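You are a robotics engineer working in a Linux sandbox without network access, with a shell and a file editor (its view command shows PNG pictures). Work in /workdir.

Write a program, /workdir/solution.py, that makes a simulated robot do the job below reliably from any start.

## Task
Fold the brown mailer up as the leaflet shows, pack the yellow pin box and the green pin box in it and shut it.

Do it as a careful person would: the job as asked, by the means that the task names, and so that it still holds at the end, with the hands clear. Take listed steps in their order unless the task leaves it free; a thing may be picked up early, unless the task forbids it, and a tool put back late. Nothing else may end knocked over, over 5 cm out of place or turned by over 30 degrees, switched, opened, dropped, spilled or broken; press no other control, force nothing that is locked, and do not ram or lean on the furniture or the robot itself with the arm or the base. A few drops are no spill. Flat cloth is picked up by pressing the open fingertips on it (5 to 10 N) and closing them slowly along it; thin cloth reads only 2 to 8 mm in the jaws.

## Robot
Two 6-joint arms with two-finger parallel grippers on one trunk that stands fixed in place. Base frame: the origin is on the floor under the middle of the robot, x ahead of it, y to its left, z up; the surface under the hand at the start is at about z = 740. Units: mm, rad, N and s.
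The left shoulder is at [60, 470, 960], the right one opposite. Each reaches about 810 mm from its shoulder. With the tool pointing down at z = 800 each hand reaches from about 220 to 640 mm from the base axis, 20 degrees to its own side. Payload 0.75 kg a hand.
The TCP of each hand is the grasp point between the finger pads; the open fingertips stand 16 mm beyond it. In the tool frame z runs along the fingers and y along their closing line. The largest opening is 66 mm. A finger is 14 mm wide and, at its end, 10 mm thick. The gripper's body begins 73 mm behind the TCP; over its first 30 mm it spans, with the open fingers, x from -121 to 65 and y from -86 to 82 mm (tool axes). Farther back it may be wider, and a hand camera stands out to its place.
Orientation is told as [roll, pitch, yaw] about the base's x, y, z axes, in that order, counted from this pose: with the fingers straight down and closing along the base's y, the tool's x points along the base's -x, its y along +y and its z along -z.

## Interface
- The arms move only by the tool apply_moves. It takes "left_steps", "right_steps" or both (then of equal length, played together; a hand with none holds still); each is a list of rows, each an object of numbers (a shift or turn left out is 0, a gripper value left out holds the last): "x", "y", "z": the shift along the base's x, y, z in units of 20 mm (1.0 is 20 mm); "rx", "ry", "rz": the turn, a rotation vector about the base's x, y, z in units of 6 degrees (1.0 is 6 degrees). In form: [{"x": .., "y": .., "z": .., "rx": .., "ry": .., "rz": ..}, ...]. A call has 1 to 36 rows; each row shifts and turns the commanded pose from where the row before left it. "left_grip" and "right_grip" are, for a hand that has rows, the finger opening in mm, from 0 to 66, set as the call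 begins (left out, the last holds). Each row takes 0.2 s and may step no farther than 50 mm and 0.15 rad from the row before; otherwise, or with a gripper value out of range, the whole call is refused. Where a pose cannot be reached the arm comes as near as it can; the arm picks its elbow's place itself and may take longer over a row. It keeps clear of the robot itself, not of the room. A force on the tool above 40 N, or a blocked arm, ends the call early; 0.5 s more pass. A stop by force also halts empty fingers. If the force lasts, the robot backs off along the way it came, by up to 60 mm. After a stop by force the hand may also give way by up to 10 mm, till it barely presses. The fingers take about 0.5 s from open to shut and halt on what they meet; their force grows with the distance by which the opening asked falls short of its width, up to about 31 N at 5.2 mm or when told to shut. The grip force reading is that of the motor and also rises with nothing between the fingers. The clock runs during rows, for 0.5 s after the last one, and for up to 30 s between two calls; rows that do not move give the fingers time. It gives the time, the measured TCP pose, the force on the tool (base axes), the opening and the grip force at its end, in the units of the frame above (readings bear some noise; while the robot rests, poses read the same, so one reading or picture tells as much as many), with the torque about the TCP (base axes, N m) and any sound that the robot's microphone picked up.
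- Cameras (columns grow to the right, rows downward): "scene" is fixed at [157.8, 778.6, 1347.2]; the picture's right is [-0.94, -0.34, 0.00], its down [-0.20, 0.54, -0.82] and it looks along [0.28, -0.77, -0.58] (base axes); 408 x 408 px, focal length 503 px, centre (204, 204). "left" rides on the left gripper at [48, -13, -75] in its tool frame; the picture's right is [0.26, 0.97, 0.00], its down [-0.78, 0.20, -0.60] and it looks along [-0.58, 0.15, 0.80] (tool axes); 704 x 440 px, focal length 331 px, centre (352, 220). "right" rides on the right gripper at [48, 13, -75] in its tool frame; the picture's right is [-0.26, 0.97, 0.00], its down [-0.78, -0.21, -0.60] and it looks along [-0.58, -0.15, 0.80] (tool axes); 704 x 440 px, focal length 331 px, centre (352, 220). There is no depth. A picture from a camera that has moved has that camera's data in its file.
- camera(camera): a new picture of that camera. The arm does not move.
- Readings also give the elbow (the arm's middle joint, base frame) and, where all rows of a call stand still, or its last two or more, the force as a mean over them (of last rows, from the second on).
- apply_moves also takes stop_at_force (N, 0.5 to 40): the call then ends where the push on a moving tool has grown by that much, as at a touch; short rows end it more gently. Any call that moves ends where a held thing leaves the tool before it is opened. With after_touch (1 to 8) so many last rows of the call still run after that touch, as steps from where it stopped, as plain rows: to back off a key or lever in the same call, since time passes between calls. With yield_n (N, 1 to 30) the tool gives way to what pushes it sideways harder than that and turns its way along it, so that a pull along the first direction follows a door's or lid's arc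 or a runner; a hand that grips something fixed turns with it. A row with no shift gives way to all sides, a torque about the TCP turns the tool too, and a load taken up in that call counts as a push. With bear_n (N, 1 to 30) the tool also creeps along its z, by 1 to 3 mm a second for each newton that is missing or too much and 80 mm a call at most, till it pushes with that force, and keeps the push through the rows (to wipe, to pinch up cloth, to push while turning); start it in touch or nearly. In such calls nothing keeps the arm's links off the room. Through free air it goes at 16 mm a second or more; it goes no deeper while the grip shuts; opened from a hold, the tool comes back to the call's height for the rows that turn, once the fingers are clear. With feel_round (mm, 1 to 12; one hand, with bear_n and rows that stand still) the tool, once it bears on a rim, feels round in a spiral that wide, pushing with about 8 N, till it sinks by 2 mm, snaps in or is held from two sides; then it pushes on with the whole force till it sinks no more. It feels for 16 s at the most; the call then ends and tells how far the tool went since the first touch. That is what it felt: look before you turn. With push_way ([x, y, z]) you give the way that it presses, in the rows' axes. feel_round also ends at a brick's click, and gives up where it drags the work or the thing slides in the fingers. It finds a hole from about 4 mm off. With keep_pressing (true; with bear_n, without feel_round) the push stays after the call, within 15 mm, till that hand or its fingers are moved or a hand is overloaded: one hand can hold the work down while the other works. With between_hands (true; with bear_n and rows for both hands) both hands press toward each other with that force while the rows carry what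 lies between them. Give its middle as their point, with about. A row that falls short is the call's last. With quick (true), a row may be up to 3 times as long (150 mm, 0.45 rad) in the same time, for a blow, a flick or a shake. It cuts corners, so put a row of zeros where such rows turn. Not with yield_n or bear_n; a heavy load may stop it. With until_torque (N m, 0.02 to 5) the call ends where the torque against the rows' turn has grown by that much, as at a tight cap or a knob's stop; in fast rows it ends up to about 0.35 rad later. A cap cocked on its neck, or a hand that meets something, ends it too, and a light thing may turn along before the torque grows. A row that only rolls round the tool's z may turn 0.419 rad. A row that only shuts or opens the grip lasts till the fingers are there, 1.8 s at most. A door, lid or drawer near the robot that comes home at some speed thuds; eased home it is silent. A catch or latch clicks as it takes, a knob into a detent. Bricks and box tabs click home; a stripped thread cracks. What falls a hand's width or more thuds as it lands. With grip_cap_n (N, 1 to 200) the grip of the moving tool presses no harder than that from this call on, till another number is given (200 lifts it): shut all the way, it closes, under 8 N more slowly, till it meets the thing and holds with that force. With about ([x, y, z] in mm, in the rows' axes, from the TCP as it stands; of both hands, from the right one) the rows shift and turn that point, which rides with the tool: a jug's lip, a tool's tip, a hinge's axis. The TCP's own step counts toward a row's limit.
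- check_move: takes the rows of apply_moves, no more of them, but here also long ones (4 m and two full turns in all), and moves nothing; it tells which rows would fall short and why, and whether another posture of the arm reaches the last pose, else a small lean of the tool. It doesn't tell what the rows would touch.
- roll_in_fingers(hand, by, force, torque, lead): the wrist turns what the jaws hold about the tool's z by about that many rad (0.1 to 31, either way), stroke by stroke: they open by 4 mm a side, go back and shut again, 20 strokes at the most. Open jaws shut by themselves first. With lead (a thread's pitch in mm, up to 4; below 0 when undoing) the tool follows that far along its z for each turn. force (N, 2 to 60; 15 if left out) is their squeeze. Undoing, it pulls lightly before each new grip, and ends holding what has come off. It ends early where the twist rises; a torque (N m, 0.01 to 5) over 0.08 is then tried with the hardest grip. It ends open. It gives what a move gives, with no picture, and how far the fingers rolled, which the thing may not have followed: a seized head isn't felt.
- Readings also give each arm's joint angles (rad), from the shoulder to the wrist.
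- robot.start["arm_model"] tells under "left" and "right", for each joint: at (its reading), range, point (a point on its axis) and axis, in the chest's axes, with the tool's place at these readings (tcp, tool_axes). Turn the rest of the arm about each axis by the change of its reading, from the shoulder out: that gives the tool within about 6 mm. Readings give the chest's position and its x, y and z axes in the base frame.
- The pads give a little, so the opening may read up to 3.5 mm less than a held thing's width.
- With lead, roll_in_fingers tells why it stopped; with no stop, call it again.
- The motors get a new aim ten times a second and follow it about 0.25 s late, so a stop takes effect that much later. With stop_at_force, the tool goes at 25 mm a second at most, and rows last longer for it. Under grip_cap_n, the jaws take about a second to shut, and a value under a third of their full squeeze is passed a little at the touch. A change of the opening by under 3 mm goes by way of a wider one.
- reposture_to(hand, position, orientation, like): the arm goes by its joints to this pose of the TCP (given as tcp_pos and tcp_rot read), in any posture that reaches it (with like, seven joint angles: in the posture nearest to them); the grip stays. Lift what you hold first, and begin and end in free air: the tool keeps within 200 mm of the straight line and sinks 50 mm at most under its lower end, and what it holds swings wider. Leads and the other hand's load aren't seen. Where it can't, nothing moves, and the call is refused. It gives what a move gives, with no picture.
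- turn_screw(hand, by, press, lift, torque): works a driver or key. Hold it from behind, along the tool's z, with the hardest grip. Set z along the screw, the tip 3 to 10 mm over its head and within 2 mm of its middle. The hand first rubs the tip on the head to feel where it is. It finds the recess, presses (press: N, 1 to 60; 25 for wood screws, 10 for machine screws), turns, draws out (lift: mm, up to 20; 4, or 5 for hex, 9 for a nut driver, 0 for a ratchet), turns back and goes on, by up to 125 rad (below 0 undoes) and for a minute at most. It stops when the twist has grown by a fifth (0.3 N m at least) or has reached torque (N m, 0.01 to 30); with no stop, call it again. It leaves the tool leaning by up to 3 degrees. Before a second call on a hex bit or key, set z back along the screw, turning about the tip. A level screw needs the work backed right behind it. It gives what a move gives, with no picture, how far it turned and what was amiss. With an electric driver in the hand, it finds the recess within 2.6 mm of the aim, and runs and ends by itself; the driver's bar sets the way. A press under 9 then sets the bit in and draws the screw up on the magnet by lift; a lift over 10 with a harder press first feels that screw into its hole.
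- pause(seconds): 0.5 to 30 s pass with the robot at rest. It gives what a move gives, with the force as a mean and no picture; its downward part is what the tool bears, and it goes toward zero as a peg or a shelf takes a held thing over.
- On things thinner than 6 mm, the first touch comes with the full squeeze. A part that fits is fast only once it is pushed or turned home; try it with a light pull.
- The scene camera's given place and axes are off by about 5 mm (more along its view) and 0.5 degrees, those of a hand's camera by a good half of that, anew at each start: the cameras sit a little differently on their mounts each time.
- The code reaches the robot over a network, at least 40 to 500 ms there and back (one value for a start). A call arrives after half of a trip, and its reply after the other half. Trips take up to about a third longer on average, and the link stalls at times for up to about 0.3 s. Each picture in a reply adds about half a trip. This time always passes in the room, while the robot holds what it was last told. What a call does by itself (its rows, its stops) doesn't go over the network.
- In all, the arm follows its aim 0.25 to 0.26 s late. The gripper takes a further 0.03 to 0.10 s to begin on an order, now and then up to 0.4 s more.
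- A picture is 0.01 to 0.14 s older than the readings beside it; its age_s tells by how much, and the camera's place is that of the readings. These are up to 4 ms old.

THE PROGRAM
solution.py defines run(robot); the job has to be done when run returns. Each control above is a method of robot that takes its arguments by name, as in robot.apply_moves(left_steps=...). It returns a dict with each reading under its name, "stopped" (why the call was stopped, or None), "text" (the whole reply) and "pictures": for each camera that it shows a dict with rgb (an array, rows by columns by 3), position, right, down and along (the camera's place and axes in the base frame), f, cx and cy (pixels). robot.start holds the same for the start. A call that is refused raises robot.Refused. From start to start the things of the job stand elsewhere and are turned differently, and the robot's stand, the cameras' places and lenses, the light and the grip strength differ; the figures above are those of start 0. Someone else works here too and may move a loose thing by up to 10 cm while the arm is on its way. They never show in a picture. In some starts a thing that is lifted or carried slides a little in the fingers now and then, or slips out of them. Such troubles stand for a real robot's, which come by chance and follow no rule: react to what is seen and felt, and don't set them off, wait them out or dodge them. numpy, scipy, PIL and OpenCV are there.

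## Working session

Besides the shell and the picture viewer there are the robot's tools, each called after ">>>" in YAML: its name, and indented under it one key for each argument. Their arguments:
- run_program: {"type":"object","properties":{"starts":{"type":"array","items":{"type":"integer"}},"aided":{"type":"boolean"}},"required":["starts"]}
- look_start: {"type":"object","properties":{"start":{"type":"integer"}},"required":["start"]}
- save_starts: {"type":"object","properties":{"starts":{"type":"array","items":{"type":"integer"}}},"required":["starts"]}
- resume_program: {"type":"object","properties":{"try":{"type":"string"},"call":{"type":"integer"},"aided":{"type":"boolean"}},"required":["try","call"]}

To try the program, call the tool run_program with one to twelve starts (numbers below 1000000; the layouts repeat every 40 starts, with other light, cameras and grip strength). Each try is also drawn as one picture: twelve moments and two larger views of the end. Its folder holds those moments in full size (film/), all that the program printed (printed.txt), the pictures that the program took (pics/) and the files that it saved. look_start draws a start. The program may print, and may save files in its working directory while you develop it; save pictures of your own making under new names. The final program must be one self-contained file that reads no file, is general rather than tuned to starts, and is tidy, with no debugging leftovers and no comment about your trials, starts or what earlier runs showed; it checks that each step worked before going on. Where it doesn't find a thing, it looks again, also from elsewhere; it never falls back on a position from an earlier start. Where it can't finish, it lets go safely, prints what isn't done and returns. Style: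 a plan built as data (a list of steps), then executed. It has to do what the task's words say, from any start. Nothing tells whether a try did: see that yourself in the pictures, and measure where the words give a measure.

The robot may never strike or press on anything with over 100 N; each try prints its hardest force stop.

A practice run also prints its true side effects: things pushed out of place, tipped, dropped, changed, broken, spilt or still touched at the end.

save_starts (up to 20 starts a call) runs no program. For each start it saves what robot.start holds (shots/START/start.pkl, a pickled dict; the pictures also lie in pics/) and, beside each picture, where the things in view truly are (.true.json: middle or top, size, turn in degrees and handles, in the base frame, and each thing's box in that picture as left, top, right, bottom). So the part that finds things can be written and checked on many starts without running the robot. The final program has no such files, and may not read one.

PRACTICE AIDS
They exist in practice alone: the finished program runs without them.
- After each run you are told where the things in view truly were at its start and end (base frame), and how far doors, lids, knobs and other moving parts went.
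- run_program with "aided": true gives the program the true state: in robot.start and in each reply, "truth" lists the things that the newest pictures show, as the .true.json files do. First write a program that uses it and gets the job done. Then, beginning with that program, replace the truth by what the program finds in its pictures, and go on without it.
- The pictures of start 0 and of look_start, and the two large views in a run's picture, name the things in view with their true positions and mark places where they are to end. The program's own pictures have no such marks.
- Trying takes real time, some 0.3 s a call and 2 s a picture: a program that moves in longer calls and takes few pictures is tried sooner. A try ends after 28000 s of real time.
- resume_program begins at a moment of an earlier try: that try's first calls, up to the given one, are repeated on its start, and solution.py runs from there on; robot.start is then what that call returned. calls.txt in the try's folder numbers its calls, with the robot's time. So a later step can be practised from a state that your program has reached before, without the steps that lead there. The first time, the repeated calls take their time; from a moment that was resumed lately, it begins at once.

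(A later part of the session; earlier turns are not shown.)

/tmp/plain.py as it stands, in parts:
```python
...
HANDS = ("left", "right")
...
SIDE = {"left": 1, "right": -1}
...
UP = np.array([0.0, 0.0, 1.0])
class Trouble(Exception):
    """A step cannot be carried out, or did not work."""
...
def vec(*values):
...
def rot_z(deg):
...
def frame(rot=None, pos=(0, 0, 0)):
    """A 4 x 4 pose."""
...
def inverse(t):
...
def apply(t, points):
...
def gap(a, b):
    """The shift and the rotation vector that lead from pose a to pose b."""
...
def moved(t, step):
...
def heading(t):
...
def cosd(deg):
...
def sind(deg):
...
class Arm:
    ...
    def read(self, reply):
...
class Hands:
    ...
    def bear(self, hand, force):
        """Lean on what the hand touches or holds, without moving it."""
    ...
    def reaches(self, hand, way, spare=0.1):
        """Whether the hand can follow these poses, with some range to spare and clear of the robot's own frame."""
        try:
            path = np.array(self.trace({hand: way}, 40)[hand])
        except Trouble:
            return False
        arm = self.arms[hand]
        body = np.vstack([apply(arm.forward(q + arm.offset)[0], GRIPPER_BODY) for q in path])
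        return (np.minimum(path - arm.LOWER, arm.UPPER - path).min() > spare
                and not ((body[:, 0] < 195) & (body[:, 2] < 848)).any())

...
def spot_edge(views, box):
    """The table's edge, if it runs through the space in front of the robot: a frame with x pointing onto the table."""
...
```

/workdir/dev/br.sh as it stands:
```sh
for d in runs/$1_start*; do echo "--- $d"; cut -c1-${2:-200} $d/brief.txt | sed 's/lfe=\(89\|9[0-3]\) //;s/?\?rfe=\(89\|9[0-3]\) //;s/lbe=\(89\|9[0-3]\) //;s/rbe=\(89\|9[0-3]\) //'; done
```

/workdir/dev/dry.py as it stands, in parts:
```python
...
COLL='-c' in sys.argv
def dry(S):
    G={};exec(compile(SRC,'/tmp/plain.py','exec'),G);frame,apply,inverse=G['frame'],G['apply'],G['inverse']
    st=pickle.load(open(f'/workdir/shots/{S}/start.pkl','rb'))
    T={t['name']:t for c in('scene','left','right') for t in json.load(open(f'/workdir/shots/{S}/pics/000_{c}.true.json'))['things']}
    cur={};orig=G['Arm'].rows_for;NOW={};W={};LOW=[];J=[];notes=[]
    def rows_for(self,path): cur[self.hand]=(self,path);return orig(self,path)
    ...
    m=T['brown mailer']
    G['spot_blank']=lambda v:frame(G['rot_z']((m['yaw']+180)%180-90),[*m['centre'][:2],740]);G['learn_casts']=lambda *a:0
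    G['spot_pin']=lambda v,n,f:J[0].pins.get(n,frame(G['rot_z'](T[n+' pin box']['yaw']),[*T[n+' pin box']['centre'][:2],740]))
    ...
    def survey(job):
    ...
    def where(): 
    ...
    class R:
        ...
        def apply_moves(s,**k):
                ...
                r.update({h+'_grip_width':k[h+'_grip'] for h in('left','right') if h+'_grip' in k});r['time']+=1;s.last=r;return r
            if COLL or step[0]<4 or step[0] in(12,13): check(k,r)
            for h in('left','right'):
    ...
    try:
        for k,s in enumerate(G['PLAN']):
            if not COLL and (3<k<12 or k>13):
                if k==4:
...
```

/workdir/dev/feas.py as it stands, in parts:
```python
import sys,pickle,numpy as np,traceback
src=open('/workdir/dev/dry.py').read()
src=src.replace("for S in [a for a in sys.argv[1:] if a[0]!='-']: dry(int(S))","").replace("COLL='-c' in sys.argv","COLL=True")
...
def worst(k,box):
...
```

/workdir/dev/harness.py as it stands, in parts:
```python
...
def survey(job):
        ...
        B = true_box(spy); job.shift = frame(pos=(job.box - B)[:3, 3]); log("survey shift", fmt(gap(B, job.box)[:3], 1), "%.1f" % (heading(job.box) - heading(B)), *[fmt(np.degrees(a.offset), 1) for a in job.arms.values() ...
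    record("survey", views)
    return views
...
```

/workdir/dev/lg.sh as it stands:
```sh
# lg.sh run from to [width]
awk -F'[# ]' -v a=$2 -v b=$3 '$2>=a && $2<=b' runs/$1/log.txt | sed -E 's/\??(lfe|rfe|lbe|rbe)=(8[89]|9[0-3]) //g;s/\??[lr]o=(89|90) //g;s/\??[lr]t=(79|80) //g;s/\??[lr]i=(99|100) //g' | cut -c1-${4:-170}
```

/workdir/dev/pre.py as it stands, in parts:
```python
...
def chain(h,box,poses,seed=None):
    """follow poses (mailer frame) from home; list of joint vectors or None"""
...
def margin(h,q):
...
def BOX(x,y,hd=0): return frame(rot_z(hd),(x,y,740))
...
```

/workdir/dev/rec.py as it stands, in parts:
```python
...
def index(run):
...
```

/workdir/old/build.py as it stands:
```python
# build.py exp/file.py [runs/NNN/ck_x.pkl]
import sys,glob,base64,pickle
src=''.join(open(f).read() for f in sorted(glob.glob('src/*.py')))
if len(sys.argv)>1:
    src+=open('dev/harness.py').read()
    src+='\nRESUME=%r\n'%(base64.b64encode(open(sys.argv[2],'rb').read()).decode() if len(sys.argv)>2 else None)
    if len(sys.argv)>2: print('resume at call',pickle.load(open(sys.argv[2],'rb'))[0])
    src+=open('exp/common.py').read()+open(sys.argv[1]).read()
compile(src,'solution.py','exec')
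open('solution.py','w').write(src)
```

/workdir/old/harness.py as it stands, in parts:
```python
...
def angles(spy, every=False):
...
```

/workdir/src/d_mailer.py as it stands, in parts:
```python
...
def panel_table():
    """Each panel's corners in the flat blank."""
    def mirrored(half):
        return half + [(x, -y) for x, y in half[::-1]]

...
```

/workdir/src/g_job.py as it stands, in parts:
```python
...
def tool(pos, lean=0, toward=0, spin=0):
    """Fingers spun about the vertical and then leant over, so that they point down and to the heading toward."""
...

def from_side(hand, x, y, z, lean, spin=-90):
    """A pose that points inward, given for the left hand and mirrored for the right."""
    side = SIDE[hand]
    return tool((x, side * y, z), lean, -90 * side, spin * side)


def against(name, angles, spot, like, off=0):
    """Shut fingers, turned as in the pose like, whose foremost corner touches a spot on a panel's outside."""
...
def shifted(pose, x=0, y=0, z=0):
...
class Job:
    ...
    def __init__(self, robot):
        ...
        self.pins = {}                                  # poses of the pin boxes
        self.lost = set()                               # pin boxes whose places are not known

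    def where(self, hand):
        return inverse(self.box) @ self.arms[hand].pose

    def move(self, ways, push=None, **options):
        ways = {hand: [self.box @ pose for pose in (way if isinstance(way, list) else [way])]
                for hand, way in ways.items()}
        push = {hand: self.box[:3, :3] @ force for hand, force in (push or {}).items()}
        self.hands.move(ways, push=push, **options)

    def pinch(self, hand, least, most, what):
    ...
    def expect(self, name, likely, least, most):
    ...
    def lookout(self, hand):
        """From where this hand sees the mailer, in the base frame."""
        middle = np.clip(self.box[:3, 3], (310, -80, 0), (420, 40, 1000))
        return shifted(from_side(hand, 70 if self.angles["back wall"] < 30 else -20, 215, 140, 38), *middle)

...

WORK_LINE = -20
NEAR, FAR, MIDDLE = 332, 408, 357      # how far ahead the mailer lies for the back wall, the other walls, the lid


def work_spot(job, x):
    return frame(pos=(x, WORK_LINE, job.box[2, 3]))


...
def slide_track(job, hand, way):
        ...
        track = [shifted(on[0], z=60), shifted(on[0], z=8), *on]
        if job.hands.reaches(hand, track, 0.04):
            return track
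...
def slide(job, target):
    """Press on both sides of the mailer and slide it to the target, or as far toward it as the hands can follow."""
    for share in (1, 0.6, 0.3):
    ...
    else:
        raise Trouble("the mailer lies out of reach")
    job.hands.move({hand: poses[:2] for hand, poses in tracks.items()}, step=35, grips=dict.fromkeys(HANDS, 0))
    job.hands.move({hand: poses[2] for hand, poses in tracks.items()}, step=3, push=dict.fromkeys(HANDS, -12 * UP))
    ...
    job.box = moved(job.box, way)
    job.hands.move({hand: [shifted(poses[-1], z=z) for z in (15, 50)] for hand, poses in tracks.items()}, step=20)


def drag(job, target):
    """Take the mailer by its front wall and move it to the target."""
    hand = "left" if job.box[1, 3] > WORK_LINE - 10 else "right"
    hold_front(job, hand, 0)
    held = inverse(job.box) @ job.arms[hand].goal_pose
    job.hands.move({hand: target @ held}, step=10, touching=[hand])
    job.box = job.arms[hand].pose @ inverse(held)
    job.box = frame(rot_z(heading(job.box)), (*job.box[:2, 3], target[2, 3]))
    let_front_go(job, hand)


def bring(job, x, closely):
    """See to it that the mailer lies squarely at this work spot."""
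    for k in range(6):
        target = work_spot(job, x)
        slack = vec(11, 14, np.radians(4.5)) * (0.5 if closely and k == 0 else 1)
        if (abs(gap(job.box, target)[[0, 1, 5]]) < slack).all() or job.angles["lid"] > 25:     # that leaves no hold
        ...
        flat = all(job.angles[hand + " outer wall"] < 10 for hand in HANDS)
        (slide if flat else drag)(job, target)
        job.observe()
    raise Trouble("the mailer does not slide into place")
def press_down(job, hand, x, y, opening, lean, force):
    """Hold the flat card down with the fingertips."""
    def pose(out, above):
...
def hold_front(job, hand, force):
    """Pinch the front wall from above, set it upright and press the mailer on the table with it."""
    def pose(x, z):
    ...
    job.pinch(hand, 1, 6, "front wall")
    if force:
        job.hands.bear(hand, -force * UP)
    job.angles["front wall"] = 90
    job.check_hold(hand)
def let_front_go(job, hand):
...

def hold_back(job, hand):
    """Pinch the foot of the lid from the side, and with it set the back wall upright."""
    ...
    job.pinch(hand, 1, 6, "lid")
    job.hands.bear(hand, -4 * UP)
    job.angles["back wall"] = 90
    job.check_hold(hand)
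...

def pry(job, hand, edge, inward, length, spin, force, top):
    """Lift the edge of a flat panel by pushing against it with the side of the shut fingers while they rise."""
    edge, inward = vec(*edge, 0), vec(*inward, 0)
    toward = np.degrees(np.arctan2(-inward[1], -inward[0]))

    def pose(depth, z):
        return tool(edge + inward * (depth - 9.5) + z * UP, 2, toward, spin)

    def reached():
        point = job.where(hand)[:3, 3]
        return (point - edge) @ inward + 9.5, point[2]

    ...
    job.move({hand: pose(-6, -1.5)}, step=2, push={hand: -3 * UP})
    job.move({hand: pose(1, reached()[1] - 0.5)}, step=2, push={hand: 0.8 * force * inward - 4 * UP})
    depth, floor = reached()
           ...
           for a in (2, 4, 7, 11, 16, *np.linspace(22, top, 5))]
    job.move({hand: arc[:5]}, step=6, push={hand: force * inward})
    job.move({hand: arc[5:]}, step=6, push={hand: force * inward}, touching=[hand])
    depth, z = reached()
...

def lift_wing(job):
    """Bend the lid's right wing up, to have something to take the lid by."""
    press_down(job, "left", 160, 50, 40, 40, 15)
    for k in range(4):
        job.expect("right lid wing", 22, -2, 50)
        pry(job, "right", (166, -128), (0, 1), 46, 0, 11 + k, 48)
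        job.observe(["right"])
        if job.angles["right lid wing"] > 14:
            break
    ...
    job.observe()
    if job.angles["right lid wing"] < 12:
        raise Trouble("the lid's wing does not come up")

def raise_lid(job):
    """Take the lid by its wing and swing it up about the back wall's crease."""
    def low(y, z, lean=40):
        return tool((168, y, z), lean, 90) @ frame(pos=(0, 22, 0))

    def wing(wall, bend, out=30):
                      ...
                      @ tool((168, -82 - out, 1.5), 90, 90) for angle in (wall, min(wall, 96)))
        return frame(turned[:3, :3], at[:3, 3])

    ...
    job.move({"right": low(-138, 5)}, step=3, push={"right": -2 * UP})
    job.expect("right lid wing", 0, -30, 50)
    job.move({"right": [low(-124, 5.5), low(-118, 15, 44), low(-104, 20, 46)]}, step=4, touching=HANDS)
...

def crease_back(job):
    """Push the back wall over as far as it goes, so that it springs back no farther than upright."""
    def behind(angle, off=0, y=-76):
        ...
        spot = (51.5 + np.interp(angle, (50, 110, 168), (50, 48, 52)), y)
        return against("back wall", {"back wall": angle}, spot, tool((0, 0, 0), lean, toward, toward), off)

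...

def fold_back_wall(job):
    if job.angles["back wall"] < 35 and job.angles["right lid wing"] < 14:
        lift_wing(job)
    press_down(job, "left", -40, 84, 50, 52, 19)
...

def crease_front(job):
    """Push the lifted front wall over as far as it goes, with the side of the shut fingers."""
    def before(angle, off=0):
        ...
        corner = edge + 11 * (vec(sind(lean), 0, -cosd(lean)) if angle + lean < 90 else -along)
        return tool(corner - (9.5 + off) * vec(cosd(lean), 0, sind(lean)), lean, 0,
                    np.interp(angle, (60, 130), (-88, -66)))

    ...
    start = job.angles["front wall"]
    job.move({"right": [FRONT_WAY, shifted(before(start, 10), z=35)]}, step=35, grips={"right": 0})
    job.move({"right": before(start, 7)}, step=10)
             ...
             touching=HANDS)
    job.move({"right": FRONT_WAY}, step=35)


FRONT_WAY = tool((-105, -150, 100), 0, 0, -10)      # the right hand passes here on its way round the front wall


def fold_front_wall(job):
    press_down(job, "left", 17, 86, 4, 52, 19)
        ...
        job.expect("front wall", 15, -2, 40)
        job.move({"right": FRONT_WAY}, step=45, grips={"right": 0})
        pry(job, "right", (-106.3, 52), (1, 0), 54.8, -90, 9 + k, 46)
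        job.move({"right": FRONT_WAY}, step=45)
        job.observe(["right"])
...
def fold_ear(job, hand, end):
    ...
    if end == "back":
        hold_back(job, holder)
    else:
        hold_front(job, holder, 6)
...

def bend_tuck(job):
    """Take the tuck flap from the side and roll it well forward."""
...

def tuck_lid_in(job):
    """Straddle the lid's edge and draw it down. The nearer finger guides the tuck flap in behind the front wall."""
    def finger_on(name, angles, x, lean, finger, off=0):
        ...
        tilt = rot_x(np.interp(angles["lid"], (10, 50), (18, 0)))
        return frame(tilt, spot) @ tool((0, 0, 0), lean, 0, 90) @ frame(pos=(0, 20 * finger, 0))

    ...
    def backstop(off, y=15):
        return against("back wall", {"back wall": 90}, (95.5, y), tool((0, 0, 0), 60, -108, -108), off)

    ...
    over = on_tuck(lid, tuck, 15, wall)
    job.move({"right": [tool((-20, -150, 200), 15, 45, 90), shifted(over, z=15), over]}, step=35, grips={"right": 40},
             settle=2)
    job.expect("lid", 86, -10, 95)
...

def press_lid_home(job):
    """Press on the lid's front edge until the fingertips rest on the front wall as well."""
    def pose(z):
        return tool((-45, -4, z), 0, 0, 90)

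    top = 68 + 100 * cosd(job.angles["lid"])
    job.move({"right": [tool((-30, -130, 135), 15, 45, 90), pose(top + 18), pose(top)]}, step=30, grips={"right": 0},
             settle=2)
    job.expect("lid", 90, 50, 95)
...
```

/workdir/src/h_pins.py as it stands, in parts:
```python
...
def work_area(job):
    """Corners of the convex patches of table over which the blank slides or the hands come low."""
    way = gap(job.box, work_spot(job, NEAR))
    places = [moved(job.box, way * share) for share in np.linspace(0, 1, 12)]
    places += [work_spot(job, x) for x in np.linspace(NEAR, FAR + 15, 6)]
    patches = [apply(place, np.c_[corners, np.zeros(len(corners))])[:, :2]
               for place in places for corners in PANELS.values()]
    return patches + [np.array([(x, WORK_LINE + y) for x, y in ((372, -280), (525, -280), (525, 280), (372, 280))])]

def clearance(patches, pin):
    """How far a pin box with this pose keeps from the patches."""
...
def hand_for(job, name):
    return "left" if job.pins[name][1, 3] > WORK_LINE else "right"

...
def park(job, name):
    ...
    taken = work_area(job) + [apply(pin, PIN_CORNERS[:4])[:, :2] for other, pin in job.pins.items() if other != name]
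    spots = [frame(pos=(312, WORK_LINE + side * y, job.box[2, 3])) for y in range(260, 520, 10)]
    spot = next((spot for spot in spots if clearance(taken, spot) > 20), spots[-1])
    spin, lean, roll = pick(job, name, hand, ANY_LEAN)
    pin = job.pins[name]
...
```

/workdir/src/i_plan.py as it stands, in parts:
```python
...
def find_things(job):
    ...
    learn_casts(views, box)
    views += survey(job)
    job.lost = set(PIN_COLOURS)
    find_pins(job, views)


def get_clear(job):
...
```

```bash
cd /workdir && cat > /tmp/ed.py <<'E'
import re
def sub(path, pairs):
    s=open(path).read()
    for a,b in pairs:
        assert s.count(a)==1,(s.count(a),a)
        s=s.replace(a,b)
    open(path,'w').write(s)
def roles(path, names):
    s=open(path).read()
    for n in names:
        i=s.index('def %s('%n);j=s.find('\n\n\n',i);j=len(s) if j<0 else j
        body=s[i:j].replace('"right"','job.lead').replace('"left"','job.aid')
        s=s[:i]+body+s[j:]
    open(path,'w').write(s)
E
cat > /tmp/e1.py <<'E'
exec(open('/tmp/ed.py').read())
g='src/g_job.py'
sub(g,[
('''def from_side(hand, x, y, z, lean, spin=-90):''','''def mirrored(pose):
    flip = np.diag([1.0, -1.0, 1.0, 1.0])
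    return flip @ pose @ flip


def from_side(hand, x, y, z, lean, spin=-90):'''),
('''    side = SIDE[hand]
    return tool((x, side * y, z), lean, -90 * side, spin * side)
''','''    pose = tool((x, y, z), lean, -90, spin)
    return pose if hand == "left" else mirrored(pose)
'''),
('''        self.lost = set()                               # pin boxes whose places are not known
''','''        self.lost = set()                               # pin boxes whose places are not known
        self.edge = None                                # the table's edge, if it runs askew through the work area
        self.lead, self.aid = "right", "left"           # the hand that works, and the one that holds meanwhile

    def sided(self, pose):
        """Poses for the leading hand and its aid are given as if the right hand led."""
        return pose if self.lead == "right" else mirrored(pose)

    def on_table(self, point, margin):
        return self.edge is None or apply(inverse(self.edge), point)[0] > margin
'''),
('''(310, -80, 0), (420, 40, 1000))''','''(310, -80, 0), (420, 80, 1000))'''),
('''WORK_LINE = -20
NEAR, FAR, MIDDLE = 332, 408, 357      # how far ahead the mailer lies for the back wall, the other walls, the lid


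def work_spot(job, x):
    return frame(pos=(x, WORK_LINE, job.box[2, 3]))
''','''# How far ahead and how far to the leading hand's side the mailer lies, on a table that stands square or askew.
Spot = namedtuple("Spot", "square askew")
NEAR = Spot((332, 20), (345, 100))      # for the back wall
FAR = Spot((408, 20), (410, 55))        # for the other walls
MIDDLE = Spot((357, 20), (368, 70))     # for packing and for the lid


def work_spot(job, spot):
    ahead, aside = spot.square if job.edge is None else spot.askew
    return frame(pos=(ahead, SIDE[job.lead] * aside, job.box[2, 3]))
'''),
('''        if job.hands.reaches(hand, track, 0.04):''','''        if all(job.on_table(pose[:3, 3], 15) for pose in on) and job.hands.reaches(hand, track, 0.04):'''),
('''    hand = "left" if job.box[1, 3] > WORK_LINE - 10 else "right"
''','''    hand = "left" if job.box[1, 3] > -30 else "right"
'''),
('''def bring(job, x, closely):''','''def bring(job, spot, closely):'''),
('''        target = work_spot(job, x)
''','''        target = work_spot(job, spot)
'''),
# pry
('''def pry(job, hand, edge, inward, length, spin, force, top):''','''def pry(job, edge, inward, length, spin, force, top):'''),
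('''    edge, inward = vec(*edge, 0), vec(*inward, 0)
''','''    hand, edge, inward = job.lead, vec(*edge, 0), vec(*inward, 0)
    push = force * inward * vec(1, -SIDE[hand], 1)
'''),
('''        return tool(edge + inward * (depth - 9.5) + z * UP, 2, toward, spin)''','''        return job.sided(tool(edge + inward * (depth - 9.5) + z * UP, 2, toward, spin))'''),
('''        point = job.where(hand)[:3, 3]
        return (point''','''        point = job.sided(job.where(hand))[:3, 3]
        return (point'''),
('''push={hand: 0.8 * force * inward - 4 * UP})''','''push={hand: 0.8 * push - 4 * UP})'''),
('''step=6, push={hand: force * inward})''','''step=6, push={hand: push})'''),
('''step=6, push={hand: force * inward}, touching''','''step=6, push={hand: push}, touching'''),
('''    """Bend the lid's right wing up, to have something to take the lid by."""
''','''    """Bend a wing of the lid up, to have something to take the lid by."""
    wing = job.lead + " lid wing"
'''),
('''job.expect("right lid wing", 22, -2, 50)''','''job.expect(wing, 22, -2, 50)'''),
('''pry(job, "right", (166''','''pry(job, (166'''),
('''if job.angles["right lid wing"] > 14:''','''if job.angles[wing] > 14:'''),
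('''if job.angles["right lid wing"] < 12:''','''if job.angles[wing] < 12:'''),
('''        return tool((168, y, z), lean, 90) @ frame(pos=(0, 22, 0))''','''        return job.sided(tool((168, y, z), lean, 90) @ frame(pos=(0, 22, 0)))'''),
('''        return frame(turned[:3, :3], at[:3, 3])''','''        return job.sided(frame(turned[:3, :3], at[:3, 3]))'''),
('''job.expect("right lid wing", 0, -30, 50)''','''job.expect(job.lead + " lid wing", 0, -30, 50)'''),
('''        return against("back wall", {"back wall": angle}, spot, tool((0, 0, 0), lean, toward, toward), off)''',
 '''        return job.sided(against("back wall", {"back wall": angle}, spot, tool((0, 0, 0), lean, toward, toward), off))'''),
('''job.angles["right lid wing"] < 14:
        lift_wing''','''job.angles[job.lead + " lid wing"] < 14:
        lift_wing'''),
('''        return tool(corner - (9.5 + off) * vec(cosd(lean), 0, sind(lean)), lean, 0,
                    np.interp(angle, (60, 130), (-88, -66)))''','''        spin = np.interp(angle, (60, 130), (-88, -66))
        return job.sided(tool(corner - (9.5 + off) * vec(cosd(lean), 0, sind(lean)), lean, 0, spin))'''),
('''[FRONT_WAY, shifted''','''[front_way(job), shifted'''),
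('''    job.move({"right": FRONT_WAY}, step=35)


FRONT_WAY = tool((-105, -150, 100), 0, 0, -10)      # the right hand passes here on its way round the front wall
''','''    job.move({"right": front_way(job)}, step=35)
'''),
('''def crease_front(job):''','''def front_way(job):
    """The leading hand passes here on its way round the front wall."""
    return job.sided(tool((-105, -150, 100), 0, 0, -10))


def crease_front(job):'''),
('''{"right": FRONT_WAY}, step=45, grips''','''{"right": front_way(job)}, step=45, grips'''),
('''{"right": FRONT_WAY}, step=45)''','''{"right": front_way(job)}, step=45)'''),
('''pry(job, "right", (-106.3''','''pry(job, (-106.3'''),
('''        return frame(tilt, spot) @ tool((0, 0, 0), lean, 0, 90) @ frame(pos=(0, 20 * finger, 0))''',
 '''        return job.sided(frame(tilt, spot) @ tool((0, 0, 0), lean, 0, 90) @ frame(pos=(0, 20 * finger, 0)))'''),
('''        return against("back wall", {"back wall": 90}, (95.5, y), tool((0, 0, 0), 60, -108, -108), off)''',
 '''        return job.sided(against("back wall", {"back wall": 90}, (95.5, y), tool((0, 0, 0), 60, -108, -108), off))'''),
('''    job.move({"right": [tool((-20, -150, 200), 15, 45, 90), shifted(over, z=15), over]}, step=35, grips={"right": 40},
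             settle=2)''','''    job.move({"right": [job.sided(tool((-20, -150, 200), 15, 45, 90)), shifted(over, z=15), over]}, step=35,
             grips={"right": 40}, settle=2)'''),
('''        return tool((-45, -4, z), 0, 0, 90)''','''        return job.sided(tool((-45, -4, z), 0, 0, 90))'''),
('''    job.move({"right": [tool((-30, -130, 135), 15, 45, 90), pose(top + 18), pose(top)]}, step=30, grips={"right": 0},
             settle=2)''','''    job.move({"right": [job.sided(tool((-30, -130, 135), 15, 45, 90)), pose(top + 18), pose(top)]}, step=30,
             grips={"right": 0}, settle=2)'''),
])
roles(g,['lift_wing','raise_lid','crease_back','fold_back_wall','crease_front','fold_front_wall','bend_tuck','tuck_lid_in','press_lid_home'])
sub('src/d_mailer.py',[('def mirrored(half)','def symmetric(half)')])
s=open('src/d_mailer.py').read().replace('mirrored(','symmetric(');open('src/d_mailer.py','w').write(s)
sub('src/h_pins.py',[
('''    way = gap(job.box, work_spot(job, NEAR))
    places = [moved(job.box, way * share) for share in np.linspace(0, 1, 12)]
    places += [work_spot(job, x) for x in np.linspace(NEAR, FAR + 15, 6)]
''','''    near, far = work_spot(job, NEAR), work_spot(job, FAR)
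    places = [moved(start, gap(start, end) * share) for start, end in ((job.box, near), (near, shifted(far, x=15)))
              for share in np.linspace(0, 1, 12)]
'''),
('''    return patches + [np.array([(x, WORK_LINE + y) for x, y in ((372, -280), (525, -280), (525, 280), (372, 280))])]''',
 '''    return patches + [far[:2, 3] + [(-36, -280), (117, -280), (117, 280), (-36, 280)]]'''),
('''job.pins[name][1, 3] > WORK_LINE else''','''job.pins[name][1, 3] > work_spot(job, MIDDLE)[1, 3] else'''),
('''    spots = [frame(pos=(312, WORK_LINE + side * y, job.box[2, 3])) for y in range(260, 520, 10)]
    spot = next((spot for spot in spots if clearance(taken, spot) > 20), spots[-1])
''','''    spots = [frame(pos=(x, side * y, job.box[2, 3])) for x in (312, 590) for y in range(120, 540, 10)]
    spot = next((spot for spot in spots if job.on_table(spot[:3, 3], 55) and clearance(taken, spot) > 20), None)
    if spot is None:
        raise Trouble("there is no room for the %s pin box" % name)
'''),
])
sub('src/i_plan.py',[
('''    views += survey(job)
''','''    views += survey(job)
    job.edge = spot_edge(views, job.box)
    if job.edge is not None and heading(job.edge) > 0:      # the hand leads on whose side the table comes nearer
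        job.lead, job.aid = HANDS
''')])
sub('dev/dry.py',[
("G['learn_casts']=lambda *a:0","G['learn_casts']=lambda *a:0;G['spot_edge']=lambda *a:frame(G['rot_z'](45),(161,161,740)) if S==14 else None"),
("if not COLL and (3<k<12 or k>13):","if not COLL and S!=14 and (3<k<12 or k>13):"),
("if COLL or step[0]<4 or","if COLL or S==14 or step[0]<4 or"),
])
E
python /tmp/e1.py && python dev/dry.py -c 38 > /tmp/new38.txt; cat /tmp/new38.txt | head -30; python dev/dry.py 14
```

```text
38 ok t613 n276 parky[312. 270.] parkg[ 312. -280.] 
WARN crease_back:1257 {'r:rw': -4}
WARN slide:1066 {'l:lbe': -4, 'r:rbe': -4}
WARN crease_front:1304 {'r shelf': -3}
WARN hold_back:1147 {'r:L': -4, 'r:rw': -4, 'l:L': -3, 'l:lw': -3}
WARN hold_front:1128 {'r:F': -3, 'l:F': -3, 'l:lw': -4}
WARN fold_ear:1352 {'l shelf': -6, 'r shelf': -6}
WARN fold_side_wall:1390 {'l:F': -3, 'r:F': -3, 'r:rt': -1, 'r:ri': -2}
WARN fold_side_wall:1392 {'l:F': -3, 'r:F': -3, 'r:rt': -1, 'r:ri': 0}
WARN fold_side_wall:1398 {'r:rfe': -4, 'l:lfe': -4}
WARN fold_side_wall:1400 {'r:rfe': -2, 'l:lfe': -2}
WARN drag:1077 {'l:F': -4}
WARN bend_tuck:1431 {'r:rw': -4}
WARN hold_front:1125 {'l:lw': -4}
WARN let_front_go:1135 {'l:lw': -1}
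WARN tuck_lid_in:1490 {'l:B': -4}
WARN tuck_lid_in:1494 {'l:B': -3}
WARN tuck_lid_in:1499 {'l:B': -1}
WARN press_lid_home:1511 {'r:F': -4}
14 FAIL step 4 the right hand cannot reach a place that it needs [('fold_back_wall', 1274), ('lift_wing', 1208), ('press_down', 1101)] parky[312. 360.]
```

```bash
cd /workdir && cat > /tmp/t.py <<'E'
exec(open('dev/pre.py').read())
h='right'
for c in ((345,100,0),(335,100,0),(335,90,0),(345,100,-8),(335,105,-8),(335,95,-5)):
    box=BOX(*c);out=[]
    for x,y,lean in((160,50,40),(160,70,40),(160,70,50),(160,50,52),(140,66,45),(160,70,30),(-40,84,52)):
        P=[from_side(h,340-c[0],200+c[1],160,20,-45),from_side(h,x,y+70,50,lean),from_side(h,x,y,8,lean)]
        out.append(margin(h,chain(h,box,P)[-1]))
    print(c,out,'hold depth',[round((apply(box,(x,-84,0))[:2].sum()-322)*.707) for x in(-15,-40)])
E
python /tmp/t.py
```

```text
(345, 100, 0) ['j1:-0.04', 'j1:0.04', 'j1:0.05', 'j1:-0.00', 'j1:0.11', 'j1:-0.04', 'j1:0.43'] hold depth [17, -1]
(335, 100, 0) ['j1:0.01', 'j1:0.07', 'j1:0.08', 'j1:0.03', 'j1:0.13', 'j1:0.01', 'j1:0.44'] hold depth [10, -8]
(335, 90, 0) ['j1:0.04', 'j1:0.10', 'j1:0.11', 'j1:0.06', 'j1:0.16', 'j1:0.05', 'j5:0.42'] hold depth [3, -15]
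(345, 100, -8) ['j1:0.13', 'j1:0.19', 'j1:0.19', 'j1:0.14', 'j1:0.22', 'j1:0.14', 'j5:0.30'] hold depth [11, -4]
(335, 105, -8) ['j1:0.15', 'j1:0.20', 'j1:0.20', 'j1:0.15', 'j1:0.24', 'j1:0.16', 'j5:0.27'] hold depth [7, -8]
(335, 95, -5) ['j1:0.12', 'j1:0.18', 'j1:0.18', 'j1:0.13', 'j1:0.22', 'j1:0.14', 'j5:0.32'] hold depth [2, -14]
```

```bash
cd /workdir && cat > /tmp/t.py <<'E'
__name__='x'
exec(open('dev/feas.py').read())
for x in (335,345,355):
  for y in (-100,-112):
    print(x,y,' | '.join('h%d d%d %.2f %s'%(h,((lambda p:p[0]-p[1])(apply(BOX(x,y,h),(-15,84,0)))-322)*.707,*worst(4,BOX(x,y,h))) for h in (2,5,8,11)))
for c in [(410,-55,0),(412,-55,3),(410,-45,0),(415,-50,4)]:
    print(c,' | '.join('%d:%.2f %s'%(k,*v) for k in (5,6,7,8,9,10,11,14,15,16) for v in [worst(k,BOX(*c))] if v[0]<.13))
for c in [(368,-70,0),(368,-70,5),(375,-75,8),(385,-70,10)]:
    print(c,' | '.join('%d:%.2f %s'%(k,*v) for k in (14,15,16,17,18) for v in [worst(k,BOX(*c))] if v[0]<.15))
E
python /tmp/t.py | grep -v WARN
```

```text
38 ok t613 n276 parky[312. 270.] parkg[ 312. -280.] 
335 -100 h2 d8 0.07 l j1 press_down | h5 d5 0.05 l shelf lift_off | h8 d3 -0.06 l shelf press_down | h11 d1 -0.10 l shelf press_down
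335 -112 h2 d16 0.03 l j1 press_down | h5 d14 0.05 l shelf lift_off | h8 d12 -0.06 l shelf press_down | h11 d10 -0.10 l shelf press_down
345 -100 h2 d15 0.03 l j1 press_down | h5 d12 0.09 l j1 press_down | h8 d10 0.04 l shelf press_down | h11 d8 -0.07 l shelf press_down
345 -112 h2 d23 -0.02 l j1 press_down | h5 d21 0.06 l j1 press_down | h8 d19 0.04 l shelf press_down | h11 d17 -0.07 l shelf press_down
355 -100 h2 d22 -0.01 l j1 press_down | h5 d20 0.06 l j1 press_down | h8 d17 0.09 r j1 crease_back | h11 d16 0.03 l shelf press_down
355 -112 h2 d30 -0.07 l j1 press_down | h5 d28 0.02 l j1 press_down | h8 d26 0.08 l j1 press_down | h11 d24 0.03 l shelf press_down
(410, -55, 0) 6:0.10 l j1 fold_ear | 8:0.09 l shelf fold_ear | 9:0.09 r shelf fold_ear
(412, -55, 3) 8:0.02 l shelf fold_ear
(410, -45, 0) 6:0.11 l j1 fold_ear | 8:0.09 l shelf fold_ear | 9:0.09 r shelf fold_ear
(415, -50, 4) 7:0.12 r j1 fold_ear | 8:0.02 l shelf fold_ear
(368, -70, 0) 17:0.04 l j1 tuck_lid_in
(368, -70, 5) 17:0.12 l j1 tuck_lid_in
(375, -75, 8) 17:0.13 l j1 tuck_lid_in
(385, -70, 10) 17:0.14 l j1 tuck_lid_in
```

```bash
cd /workdir && cat > /tmp/e1.py <<'E'
exec(open('/tmp/ed.py').read())
g='src/g_job.py'
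sub(g,[
('''# How far ahead and how far to the leading hand's side the mailer lies, on a table that stands square or askew.
Spot = namedtuple("Spot", "square askew")
NEAR = Spot((332, 20), (345, 100))      # for the back wall
FAR = Spot((408, 20), (410, 55))        # for the other walls
MIDDLE = Spot((357, 20), (368, 70))     # for packing and for the lid


def work_spot(job, spot):
    ahead, aside = spot.square if job.edge is None else spot.askew
    return frame(pos=(ahead, SIDE[job.lead] * aside, job.box[2, 3]))
''','''# Where the mailer lies within both hands' reach (x, y and heading), on a table that stands square or askew.
Spot = namedtuple("Spot", "square askew")
NEAR = Spot((332, -20, 0), (350, -105, 6.5))    # for the back wall
FAR = Spot((408, -20, 0), (412, -52, 0))        # for the other walls
MIDDLE = Spot((357, -20, 0), (378, -72, 7))     # for packing and for the lid


def work_spot(job, spot):
    x, y, angle = spot.square if job.edge is None else spot.askew
    return job.sided(frame(rot_z(angle), (x, y, job.box[2, 3])))
'''),
('''job.on_table(pose[:3, 3], 15)''','''job.on_table(pose[:3, 3], 25)'''),
('''    """Press on both sides of the mailer and slide it to the target, or as far toward it as the hands can follow."""''',
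 '''    """Press on both sides of the mailer and slide it as far toward the target as the hands can follow, if at all."""'''),
('''        raise Trouble("the mailer lies out of reach")
''','''        return False
'''),
('''for z in (15, 50)] for hand, poses in tracks.items()}, step=20)
''','''for z in (15, 50)] for hand, poses in tracks.items()}, step=20)
    return True
'''),
('''    """Take the mailer by its front wall and move it to the target."""
    hand = "left" if job.box[1, 3] > -30 else "right"
    hold_front(job, hand, 0)
''','''    """Take the mailer by a wall that stands and move it to the target."""
    hand, by_front = "left" if job.box[1, 3] > -30 else "right", job.angles["front wall"] > 70
    if by_front:
        hold_front(job, hand, 0)
    elif job.angles["back wall"] > 70:
        hold_back(job, hand, 0)
    else:
        raise Trouble("the mailer lies out of reach")
'''),
('''target[2, 3]))
    let_front_go(job, hand)
''','''target[2, 3]))
    (let_front_go if by_front else let_back_go)(job, hand)
'''),
('''        (slide if flat else drag)(job, target)
''','''        if not (flat and slide(job, target)):
            drag(job, target)
'''),
('''def hold_back(job, hand):''','''def hold_back(job, hand, force):'''),
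('''    job.hands.bear(hand, -4 * UP)
''','''    if force:
        job.hands.bear(hand, -force * UP)
'''),
('''        hold_back(job, holder)
''','''        hold_back(job, holder, 4)
'''),
('''press_down(job, job.aid, 160, 50, 40, 40, 15)''','''press_down(job, job.aid, 156, 58, 40, 42, 15)'''),
])
E
python /tmp/e1.py; python dev/dry.py 14;  python dev/dry.py -c 14
```

```text
14 ok t609 n279 parky[312. 370.] {'press_down:1109': {'r j1': 0}, 'press_down:1110': {'r j1': 0}, 'press_down:1108': {'r shelf': -1}, 'lift_off:1117': {'r shelf': -1}, 'fold_ear:1360': {'r j1': -3, 'l shelf': -2, 'r shelf': -2}, 'fold_ear:1362': {'r j1': -1}, 'pack:1658': {'r j1': -2}, 'tuck_lid_in:1497': {'r j1': -1}, 'tuck_lid_in:1498': {'r j1': 0}}
14 ok t609 n279 parky[312. 370.] 
WARN press_down:1109 {'r j1': 0}
WARN press_down:1110 {'r j1': 0}
WARN press_down:1108 {'r shelf': -1}
WARN crease_back:1265 {'l:lw': -4}
WARN lift_off:1117 {'r shelf': -1}
WARN drag:1083 {'l:L': -4, 'l:lw': -4, 'l:F': -4, 'l:lfe': -2, 'l:lo': -2, 'l:lt': -3, 'l:li': -4}
WARN hold_back:1155 {'r:L': -3, 'r:rw': -3, 'l:L': -3, 'l:lw': -3}
WARN fold_ear:1360 {'r j1': -3, 'l shelf': -2, 'r shelf': -2}
WARN fold_ear:1362 {'r j1': -1}
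WARN hold_front:1135 {'r:F': -3, 'l:F': -3, 'l:lw': -4}
WARN fold_side_wall:1398 {'l:F': -3, 'r:F': -3, 'r:rt': -1, 'r:ri': -2}
WARN fold_side_wall:1400 {'l:F': -3, 'r:F': -3, 'r:rt': -1, 'r:ri': 0}
WARN fold_side_wall:1406 {'r:rfe': -4, 'l:lfe': -4}
WARN fold_side_wall:1408 {'r:rfe': -2, 'l:lfe': -2}
WARN pack:1658 {'r j1': -2}
WARN bend_tuck:1439 {'l:lw': -4}
WARN hold_front:1132 {'l:lw': -4}
WARN let_front_go:1142 {'l:lw': -1}
WARN tuck_lid_in:1497 {'r j1': -1}
WARN tuck_lid_in:1498 {'r j1': 0, 'r:B': -4}
WARN tuck_lid_in:1502 {'r:B': -3}
WARN tuck_lid_in:1507 {'r:B': -1}
WARN press_lid_home:1519 {'l:F': -4}
```

```bash
cd /workdir && sed -i 's/^    record("survey", views)$/    record("survey", views); e = spot_edge(views, job.box); e is None or brief("edge %.0f %.0f" % (heading(e), e[:3, 0] @ e[:3, 3]))/' dev/harness.py && python dev/build.py see
```

```text
(no output)
```

>>> run_program:
  starts: [14,54]
  aided: true

```text
start 14: the program ran to its end; ended at 833 s after 432 calls; force stops 0; side effects: none; picture: runs/067_start14/film.png
truly, at the start (base frame, mm): brown mailer middle [411.0, 76.0, 741.0], turned -39.0 degrees; yellow pin box middle [302.0, 333.0, 748.0], turned -161.0 degrees; brown mailer inside top [413.0, 79.0, 743.0], turned -39.0 degrees; green pin box middle [596.0, -169.0, 748.0], turned -3.0 degrees; brown mailer left back ear middle [373.0, 207.0, 741.0], turned to 0.0 degrees (shut 90.0, open 0.0); brown mailer left lid wing middle [431.0, 262.0, 741.0], turned to 0.0 degrees (shut 90.0, open 0.0); brown mailer left outer wall middle [317.0, 152.0, 741.0], turned to -0.0 degrees (shut 90.0, open 0.0); brown mailer left wall top middle [293.0, 172.0, 741.0], turned to -0.0 degrees (shut 90.0, open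 0.0); brown mailer back wall middle [461.0, 137.0, 741.0], turned to -0.0 degrees (shut 90.0, open 0.0); brown mailer left inner wall middle [270.0, 191.0, 741.0], turned to -0.0 degrees (shut 90.0, open 0.0); brown mailer lid middle [510.0, 197.0, 741.0], turned to -0.0 degrees (shut 90.0, open 0.0); brown mailer tuck flap middle [556.0, 254.0, 741.0], turned to -0.0 degrees (shut 90.0, open 0.0); brown mailer left front ear middle [275.0, 87.0, 741.0], turned to -0.0 degrees (shut 90.0, open 0.0); brown mailer front wall middle [361.0, 15.0, 741.0], turned to 0.0 degrees (shut 90.0, open 0.0); brown mailer right lid wing middle [589.0, 133.0, 741.0], turned to 0.0 degrees (shut 90.0, open 0.0); brown mailer right back ear middle [547.0, 65.0, 741.0], turned to 0.0 degrees (shut 90.0, open 0.0)
truly, at the end (base frame, mm): brown mailer middle [366.0, 67.0, 741.0], turned -99.0 degrees; brown mailer right wall top middle [353.0, -22.0, 797.0], turned to 79.7 degrees (shut 90.0, open 0.0); brown mailer left wall top middle [380.0, 156.0, 797.0], turned to 79.4 degrees (shut 90.0, open 0.0); brown mailer right outer wall middle [352.0, -25.0, 769.0], turned to 89.6 degrees (shut 90.0, open 0.0); brown mailer right inner wall middle [353.0, -18.0, 771.0], turned to 99.5 degrees (shut 90.0, open 0.0); brown mailer left outer wall middle [380.0, 159.0, 769.0], turned to 89.6 degrees (shut 90.0, open 0.0); brown mailer left inner wall middle [379.0, 152.0, 771.0], turned to 99.7 degrees (shut 90.0, open 0.0); brown mailer lid middle [367.0, 67.0, 795.0], turned to 90.0 degrees (shut 90.0, open 0.0); brown mailer tuck flap middle [318.0, 74.0, 770.0], turned to 89.6 degrees (shut 90.0, open 0.0); brown mailer front wall middle [315.0, 75.0, 769.0], turned to 88.9 degrees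 (shut 90.0, open 0.0); brown mailer back wall middle [417.0, 59.0, 769.0], turned to 91.4 degrees (shut 90.0, open 0.0); leaflet middle [711.0, 358.0, 873.0], turned -47.0 degrees
truly, parts that move: brown mailer left back ear turns from 90 (shut) to 0 (open) degrees: 0 at the start, -15.8 to 172 on the way, 89.5 at the end; brown mailer left lid wing turns from 90 (shut) to 0 (open) degrees: 0 at the start, -39.1 to 172 on the way, 99.9 at the end; brown mailer left outer wall turns from 90 (shut) to 0 (open) degrees: -0 at the start, -0.3 to 90.5 on the way, 89.6 at the end; brown mailer left wall top turns from 90 (shut) to 0 (open) degrees: -0 at the start, -0 to 99.2 on the way, 79.4 at the end; brown mailer back wall turns from 90 (shut) to 0 (open) degrees: -0 at the start, -0.1 to 142 on the way, 91.4 at the end; brown mailer left inner wall turns from 90 (shut) to 0 (open) degrees: -0 at the start, -0 to 114 on the way, 99.7 at the end; brown mailer lid turns from 90 (shut) to 0 (open) degrees: -0 at the start, -8 to 90 on the way, 90 at the end; brown mailer tuck flap turns from 90 (shut) to 0 (open) degrees: -0 at the start, -0 to 116.9 on the way, 89.6 at the end
DONE

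start 54: the program ran to its end; ended at 742 s after 396 calls; force stops 0; side effects: none; picture: runs/067_start54/film.png
truly, at the start (base frame, mm): brown mailer middle [411.0, 76.0, 741.0], turned -39.0 degrees; yellow pin box middle [302.0, 333.0, 748.0], turned -161.0 degrees; brown mailer inside top [413.0, 79.0, 743.0], turned -39.0 degrees; green pin box middle [596.0, -169.0, 748.0], turned -3.0 degrees; brown mailer left back ear middle [373.0, 207.0, 741.0], turned to 0.0 degrees (shut 90.0, open 0.0); brown mailer left outer wall middle [317.0, 152.0, 741.0], turned to -0.0 degrees (shut 90.0, open 0.0); brown mailer left wall top middle [293.0, 172.0, 741.0], turned to -0.0 degrees (shut 90.0, open 0.0); brown mailer left lid wing middle [431.0, 262.0, 741.0], turned to 0.0 degrees (shut 90.0, open 0.0); brown mailer left inner wall middle [270.0, 191.0, 741.0], turned to -0.0 degrees (shut 90.0, open 0.0); brown mailer back wall middle [461.0, 137.0, 741.0], turned to -0.0 degrees (shut 90.0, open 0.0); brown mailer lid middle [510.0, 197.0, 741.0], turned to -0.0 degrees (shut 90.0, open 0.0); brown mailer left front ear middle [275.0, 87.0, 741.0], turned to -0.0 degrees (shut 90.0, open 0.0); brown mailer front wall middle [361.0, 15.0, 741.0], turned to 0.0 degrees (shut 90.0, open 0.0); brown mailer tuck flap middle [556.0, 254.0, 741.0], turned to -0.0 degrees (shut 90.0, open 0.0); brown mailer right back ear middle [547.0, 65.0, 741.0], turned to 0.0 degrees (shut 90.0, open 0.0); brown mailer right lid wing middle [589.0, 133.0, 741.0], turned to 0.0 degrees (shut 90.0, open 0.0)
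truly, at the end (base frame, mm): brown mailer middle [373.0, 63.0, 741.0], turned -97.0 degrees; brown mailer right wall top middle [363.0, -26.0, 797.0], turned to 80.3 degrees (shut 90.0, open 0.0); brown mailer left wall top middle [384.0, 153.0, 797.0], turned to 79.4 degrees (shut 90.0, open 0.0); brown mailer right outer wall middle [363.0, -30.0, 769.0], turned to 89.6 degrees (shut 90.0, open 0.0); brown mailer left outer wall middle [384.0, 156.0, 769.0], turned to 89.6 degrees (shut 90.0, open 0.0); brown mailer left inner wall middle [383.0, 149.0, 771.0], turned to 99.7 degrees (shut 90.0, open 0.0); brown mailer right inner wall middle [364.0, -22.0, 771.0], turned to 98.9 degrees (shut 90.0, open 0.0); brown mailer lid middle [374.0, 63.0, 794.0], turned to 91.3 degrees (shut 90.0, open 0.0); brown mailer front wall middle [322.0, 69.0, 769.0], turned to 89.0 degrees (shut 90.0, open 0.0); brown mailer tuck flap middle [325.0, 69.0, 768.0], turned to 88.3 degrees (shut 90.0, open 0.0); brown mailer back wall middle [424.0, 58.0, 769.0], turned to 91.4 degrees (shut 90.0, open 0.0); leaflet middle [712.0, 359.0, 873.0], turned -47.0 degrees
truly, parts that move: brown mailer left back ear turns from 90 (shut) to 0 (open) degrees: 0 at the start, -29.7 to 172 on the way, 89.5 at the end; brown mailer left outer wall turns from 90 (shut) to 0 (open) degrees: -0 at the start, -0.1 to 90.5 on the way, 89.6 at the end; brown mailer left wall top turns from 90 (shut) to 0 (open) degrees: -0 at the start, -0 to 99.1 on the way, 79.4 at the end; brown mailer left lid wing turns from 90 (shut) to 0 (open) degrees: 0 at the start, -36.4 to 172 on the way, 99.7 at the end; brown mailer left inner wall turns from 90 (shut) to 0 (open) degrees: -0 at the start, -0 to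 115.9 on the way, 99.7 at the end; brown mailer back wall turns from 90 (shut) to 0 (open) degrees: -0 at the start, -0 to 148.7 on the way, 91.4 at the end; brown mailer lid turns from 90 (shut) to 0 (open) degrees: -0 at the start, -12.2 to 91.3 on the way, 91.3 at the end; brown mailer left front ear turns from 90 (shut) to 0 (open) degrees: -0 at the start, -32.6 to 172 on the way, 89.4 at the end
DONE
```

```bash
cd /workdir && bash dev/br.sh 067 260
```

```text
--- runs/067_start14
edge 44 235
edge 44 236
#271 TROUBLE the left hand has missed the side wall ['fold_side_wall:1407', 'pinch:972'] F=91 ?B=91 ro=90 rt=80 ri=99 M=(410,55,743)/-1/1
11  left side wall in #306 t594 x2 ?F=91 ?B=91 lo=90 lt=79 li=100 ro=90 rt=80 ri=99 M=(407,56,741)/-1/0
17 tuck the lid in #422 t814 x1 ?F=89 ?B=91 ?L=88 ?T=92 lo=90 lt=79 li=100 ro=90 rt=80 ri=100 lw=100 rw=100 M=(366,68,741)/-9/0
18 press the lid home #432 t830 x1 ?F=89 ?B=91 ?L=90 ?T=90 lo=90 lt=79 li=100 ro=90 rt=80 ri=100 lw=100 rw=100 M=(366,67,741)/-9/0
--- runs/067_start54
edge 44 235
edge 44 235
#91 fit err (2.4,-7.4) 0.0 q0.76 F:4/-2
#91 fit err (2.4,-7.4) 0.0 q0.76 F:4/-2
#91 fit err (2.5,-7.0) -0.0 q0.75 F:3/-2
#91 fit err (2.5,-7.3) -0.0 q0.73 F:3/-2
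#91 fit err (3.4,-8.1) -0.3 q0.73 F:9/-2
17 tuck the lid in #386 t724 x1 ?F=89 ?B=91 ?L=88 ?T=92 lo=90 lt=79 li=100 ro=90 rt=80 ri=99 lw=100 rw=100 M=(373,64,741)/-7/0
18 press the lid home #396 t740 x1 ?F=89 ?B=91 ?L=91 ?T=88 lo=90 lt=79 li=100 ro=90 rt=80 ri=99 lw=100 rw=100 M=(373,63,741)/-7/0
```

```bash
cd /workdir && bash dev/lg.sh 067_start14 254 276 | cut -c1-220; bash dev/lg.sh 067_start54 84 100 | cut -c1-200
```

```text
#254 hold_front:1131 R(-49,-58,60) e(-1,0,-2) F(-8,-11,4) w34 | F=91 B=84 M=(411,52,741)/-1/0
#255 hold_front:1132 R(-52,-47,37) e(0,1,-1) F(-7,-11,6) w34 | F=91 B=84 M=(411,52,741)/-1/0
#256 hold_front:1133 R(-52,-46,37) e(0,2,-1) F(-7,-11,6) w3 | F=91 B=84 M=(408,52,742)/-1/0
#257 fit err (0.3,0.9) 0.4 q0.90 
#258 nudge_back_wall:1375 L(100,109,113) e(0,1,-0) F(-14,4,5) w0 | F=91 B=84 M=(409,53,742)/-1/0
#259 nudge_back_wall:1376 L(53,107,114) e(3,1,1) F(16,-3,-8) w0 | F=91 B=91 L=2 lw=6 M=(409,53,742)/-1/1
#260 nudge_back_wall:1377 L(74,111,112) e(-1,-1,-1) F(-14,4,4) w0 | F=91 B=91 M=(409,54,742)/-1/1
#261 nudge_back_wall:1378 L(22,195,114) e(2,0,1) F(13,-1,-8) w0 | F=91 B=91 M=(409,54,742)/-1/1
#262 fold_side_wall:1395 L(-23,239,50) e(-1,-1,0) F(0,0,5) w0 | F=91 B=91 M=(409,54,742)/-1/1
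#263 fold_side_wall:1398 L(-23,229,11) e(-1,-1,-1) F(-9,2,7) w0 R(-50,-54,44) e(0,0,-1) F(10,11,-9) w3 | F=91 B=91 M=(408,46,742)/-1/0
#264 fold_side_wall:1399 L(-21,183,47) e(1,0,1) F(1,1,-11) w0 | F=91 B=91 M=(407,45,742)/-1/0
#265 fold_side_wall:1400 R(-48,-46,44) e(1,3,6) F(-10,-12,6) w3 | F=91 B=91 M=(410,53,742)/-2/0
#266 fold_side_wall:1401 L(-23,124,83) e(-1,2,-2) F(-11,8,0) w0 | F=91 ?B=91 M=(410,54,742)/-1/0
#267 fold_side_wall:1402 L(-23,102,77) e(-1,2,-1) F(-10,9,3) w55 | F=91 ?B=91 M=(410,54,742)/-1/0
#268 fold_side_wall:1403 L(-22,89,41) e(0,1,-1) F(-10,11,2) w55 | F=91 ?B=91 M=(410,54,742)/-1/0
#269 fold_side_wall:1404 L(-22,81,14) e(0,-1,-0) F(-10,12,3) w37 | F=91 B=91 M=(410,55,742)/-1/0
#270 fold_side_wall:1406 L(-19,92,15) e(3,4,-1) F(12,-8,-9) w3 | F=91 ?B=91 M=(410,54,743)/-1/1
#271 fold_side_wall:1407 L(-19,92,16) e(3,4,-0) F(13,-8,-8) w3 | F=91 ?B=91 M=(410,55,743)/-1/1
#272 get_clear:1762 L(-21,88,18) e(1,0,2) F(5,-4,-7) w27 R(-47,-46,45) e(3,3,7) F(-3,-3,0) w26 | F=91 ?B=91 M=(411,53,741)/-1/0
#273 get_clear:1771 L(-21,84,74) e(0,-2,1) F(1,1,-9) w27 | F=91 ?B=91 M=(411,53,741)/-1/0
#274 get_clear:1771 L(-21,192,120) e(0,2,-0) F(12,-9,-5) w27 | F=91 B=91 M=(411,53,741)/-1/0
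#275 get_clear:1771 R(-48,-79,89) e(-1,-1,0) F(9,11,-7) w26 | F=91 ?B=91 M=(411,53,741)/-1/0
#276 get_clear:1771 R(-48,-188,120) e(-1,2,0) F(10,9,-6) w26 | ?F=91 ?B=91 M=(411,53,741)/-1/0
#84 raise_lid:1245 L(165,98,20) e(-3,-5,-1) F(0,-2,6) w2 | lw=43 M=(353,101,742)/-7/0
#85 raise_lid:1248 L(8,110,114) e(9,2,8) F(19,-1,-9) w2 | L=-12 lw=-35 M=(342,109,741)/0/0
#86 pause {'stopped': None, 'time': 148.0, 'left_force': [12.3, 0.0, -6.1], 'left_mean force': [15.19, -0.79, -7.51], 'right_force': [-0.8, -4.3, 21.8], 'right_mean force
#87 raise_lid:1250 L(88,110,114) e(-2,-2,3) F(1,-1,6) w2 | F=-2 B=62 L=9 rfe=-4 ro=2 lw=-9 M=(348,107,745)/-4/2
#88 raise_lid:1251 L(89,112,112) e(-1,0,1) F(0,0,5) w36 | F=-2 B=60 rfe=-4 ro=2 lw=-6 M=(348,107,745)/-4/2
#89 raise_lid:1252 L(98,166,109) e(-1,-1,1) F(-13,-2,8) w36 | F=-2 B=60 rfe=-4 ro=2 lw=-6 M=(348,107,745)/-4/2
#90 observe:988 L(-38,190,140) e(1,0,0) F(12,1,-6) w66 | F=-2 B=60 rfe=-4 ro=2 lw=-6 M=(348,107,745)/-4/2
#92 crease_back:1263 L(98,159,32) e(-1,1,1) F(-15,2,7) w0 | F=-2 B=60 rfe=-5 ro=2 lw=-6 M=(348,108,745)/-4/2
#93 crease_back:1265 L(94,75,34) e(0,1,-0) F(-15,5,8) w0 | F=-3 B=60 rfe=-5 ro=2 lw=-4 M=(348,108,745)/-4/2
#94 crease_back:1271 L(61,76,40) e(-2,2,-4) F(19,-3,-10) w0 | F=-3 B=82 rfe=-5 ro=3 M=(347,108,746)/-3/3
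#95 crease_back:1271 L(34,75,42) e(0,7,-8) F(18,0,-8) w0 | ?F=-3 B=108 ro=2 M=(341,109,746)/0/3
#96 crease_back:1271 L(24,75,32) e(5,7,-6) F(19,1,-8) w0 | ?F=-3 B=131 rbe=-2 ro=2 M=(341,110,744)/0/2
#97 crease_back:1271 L(20,76,24) e(12,8,5) F(11,7,15) w0 | ?F=-3 B=138 lbe=-2 rbe=-3 rw=-8 M=(341,110,741)/0/0
#98 crease_back:1273 L(19,76,23) e(11,8,4) F(9,8,18) w0 | ?F=-3 B=140 L=-2 lbe=-7 rbe=-7 rw=-12 M=(341,110,741)/0/0
#99 crease_back:1273 L(18,76,22) e(10,8,3) F(16,6,21) w0 | ?F=-3 B=142 L=-3 lbe=-11 rbe=-11 rw=-14 M=(341,110,741)/0/0
#100 pause {'stopped': None, 'time': 195.6, 'left_force': [11.5, 6.3, 20.4], 'left_mean force': [12.88, 4.79, 20.87], 'right_force': [-1.3, -5.7, 21.9], 'right_mean force
```

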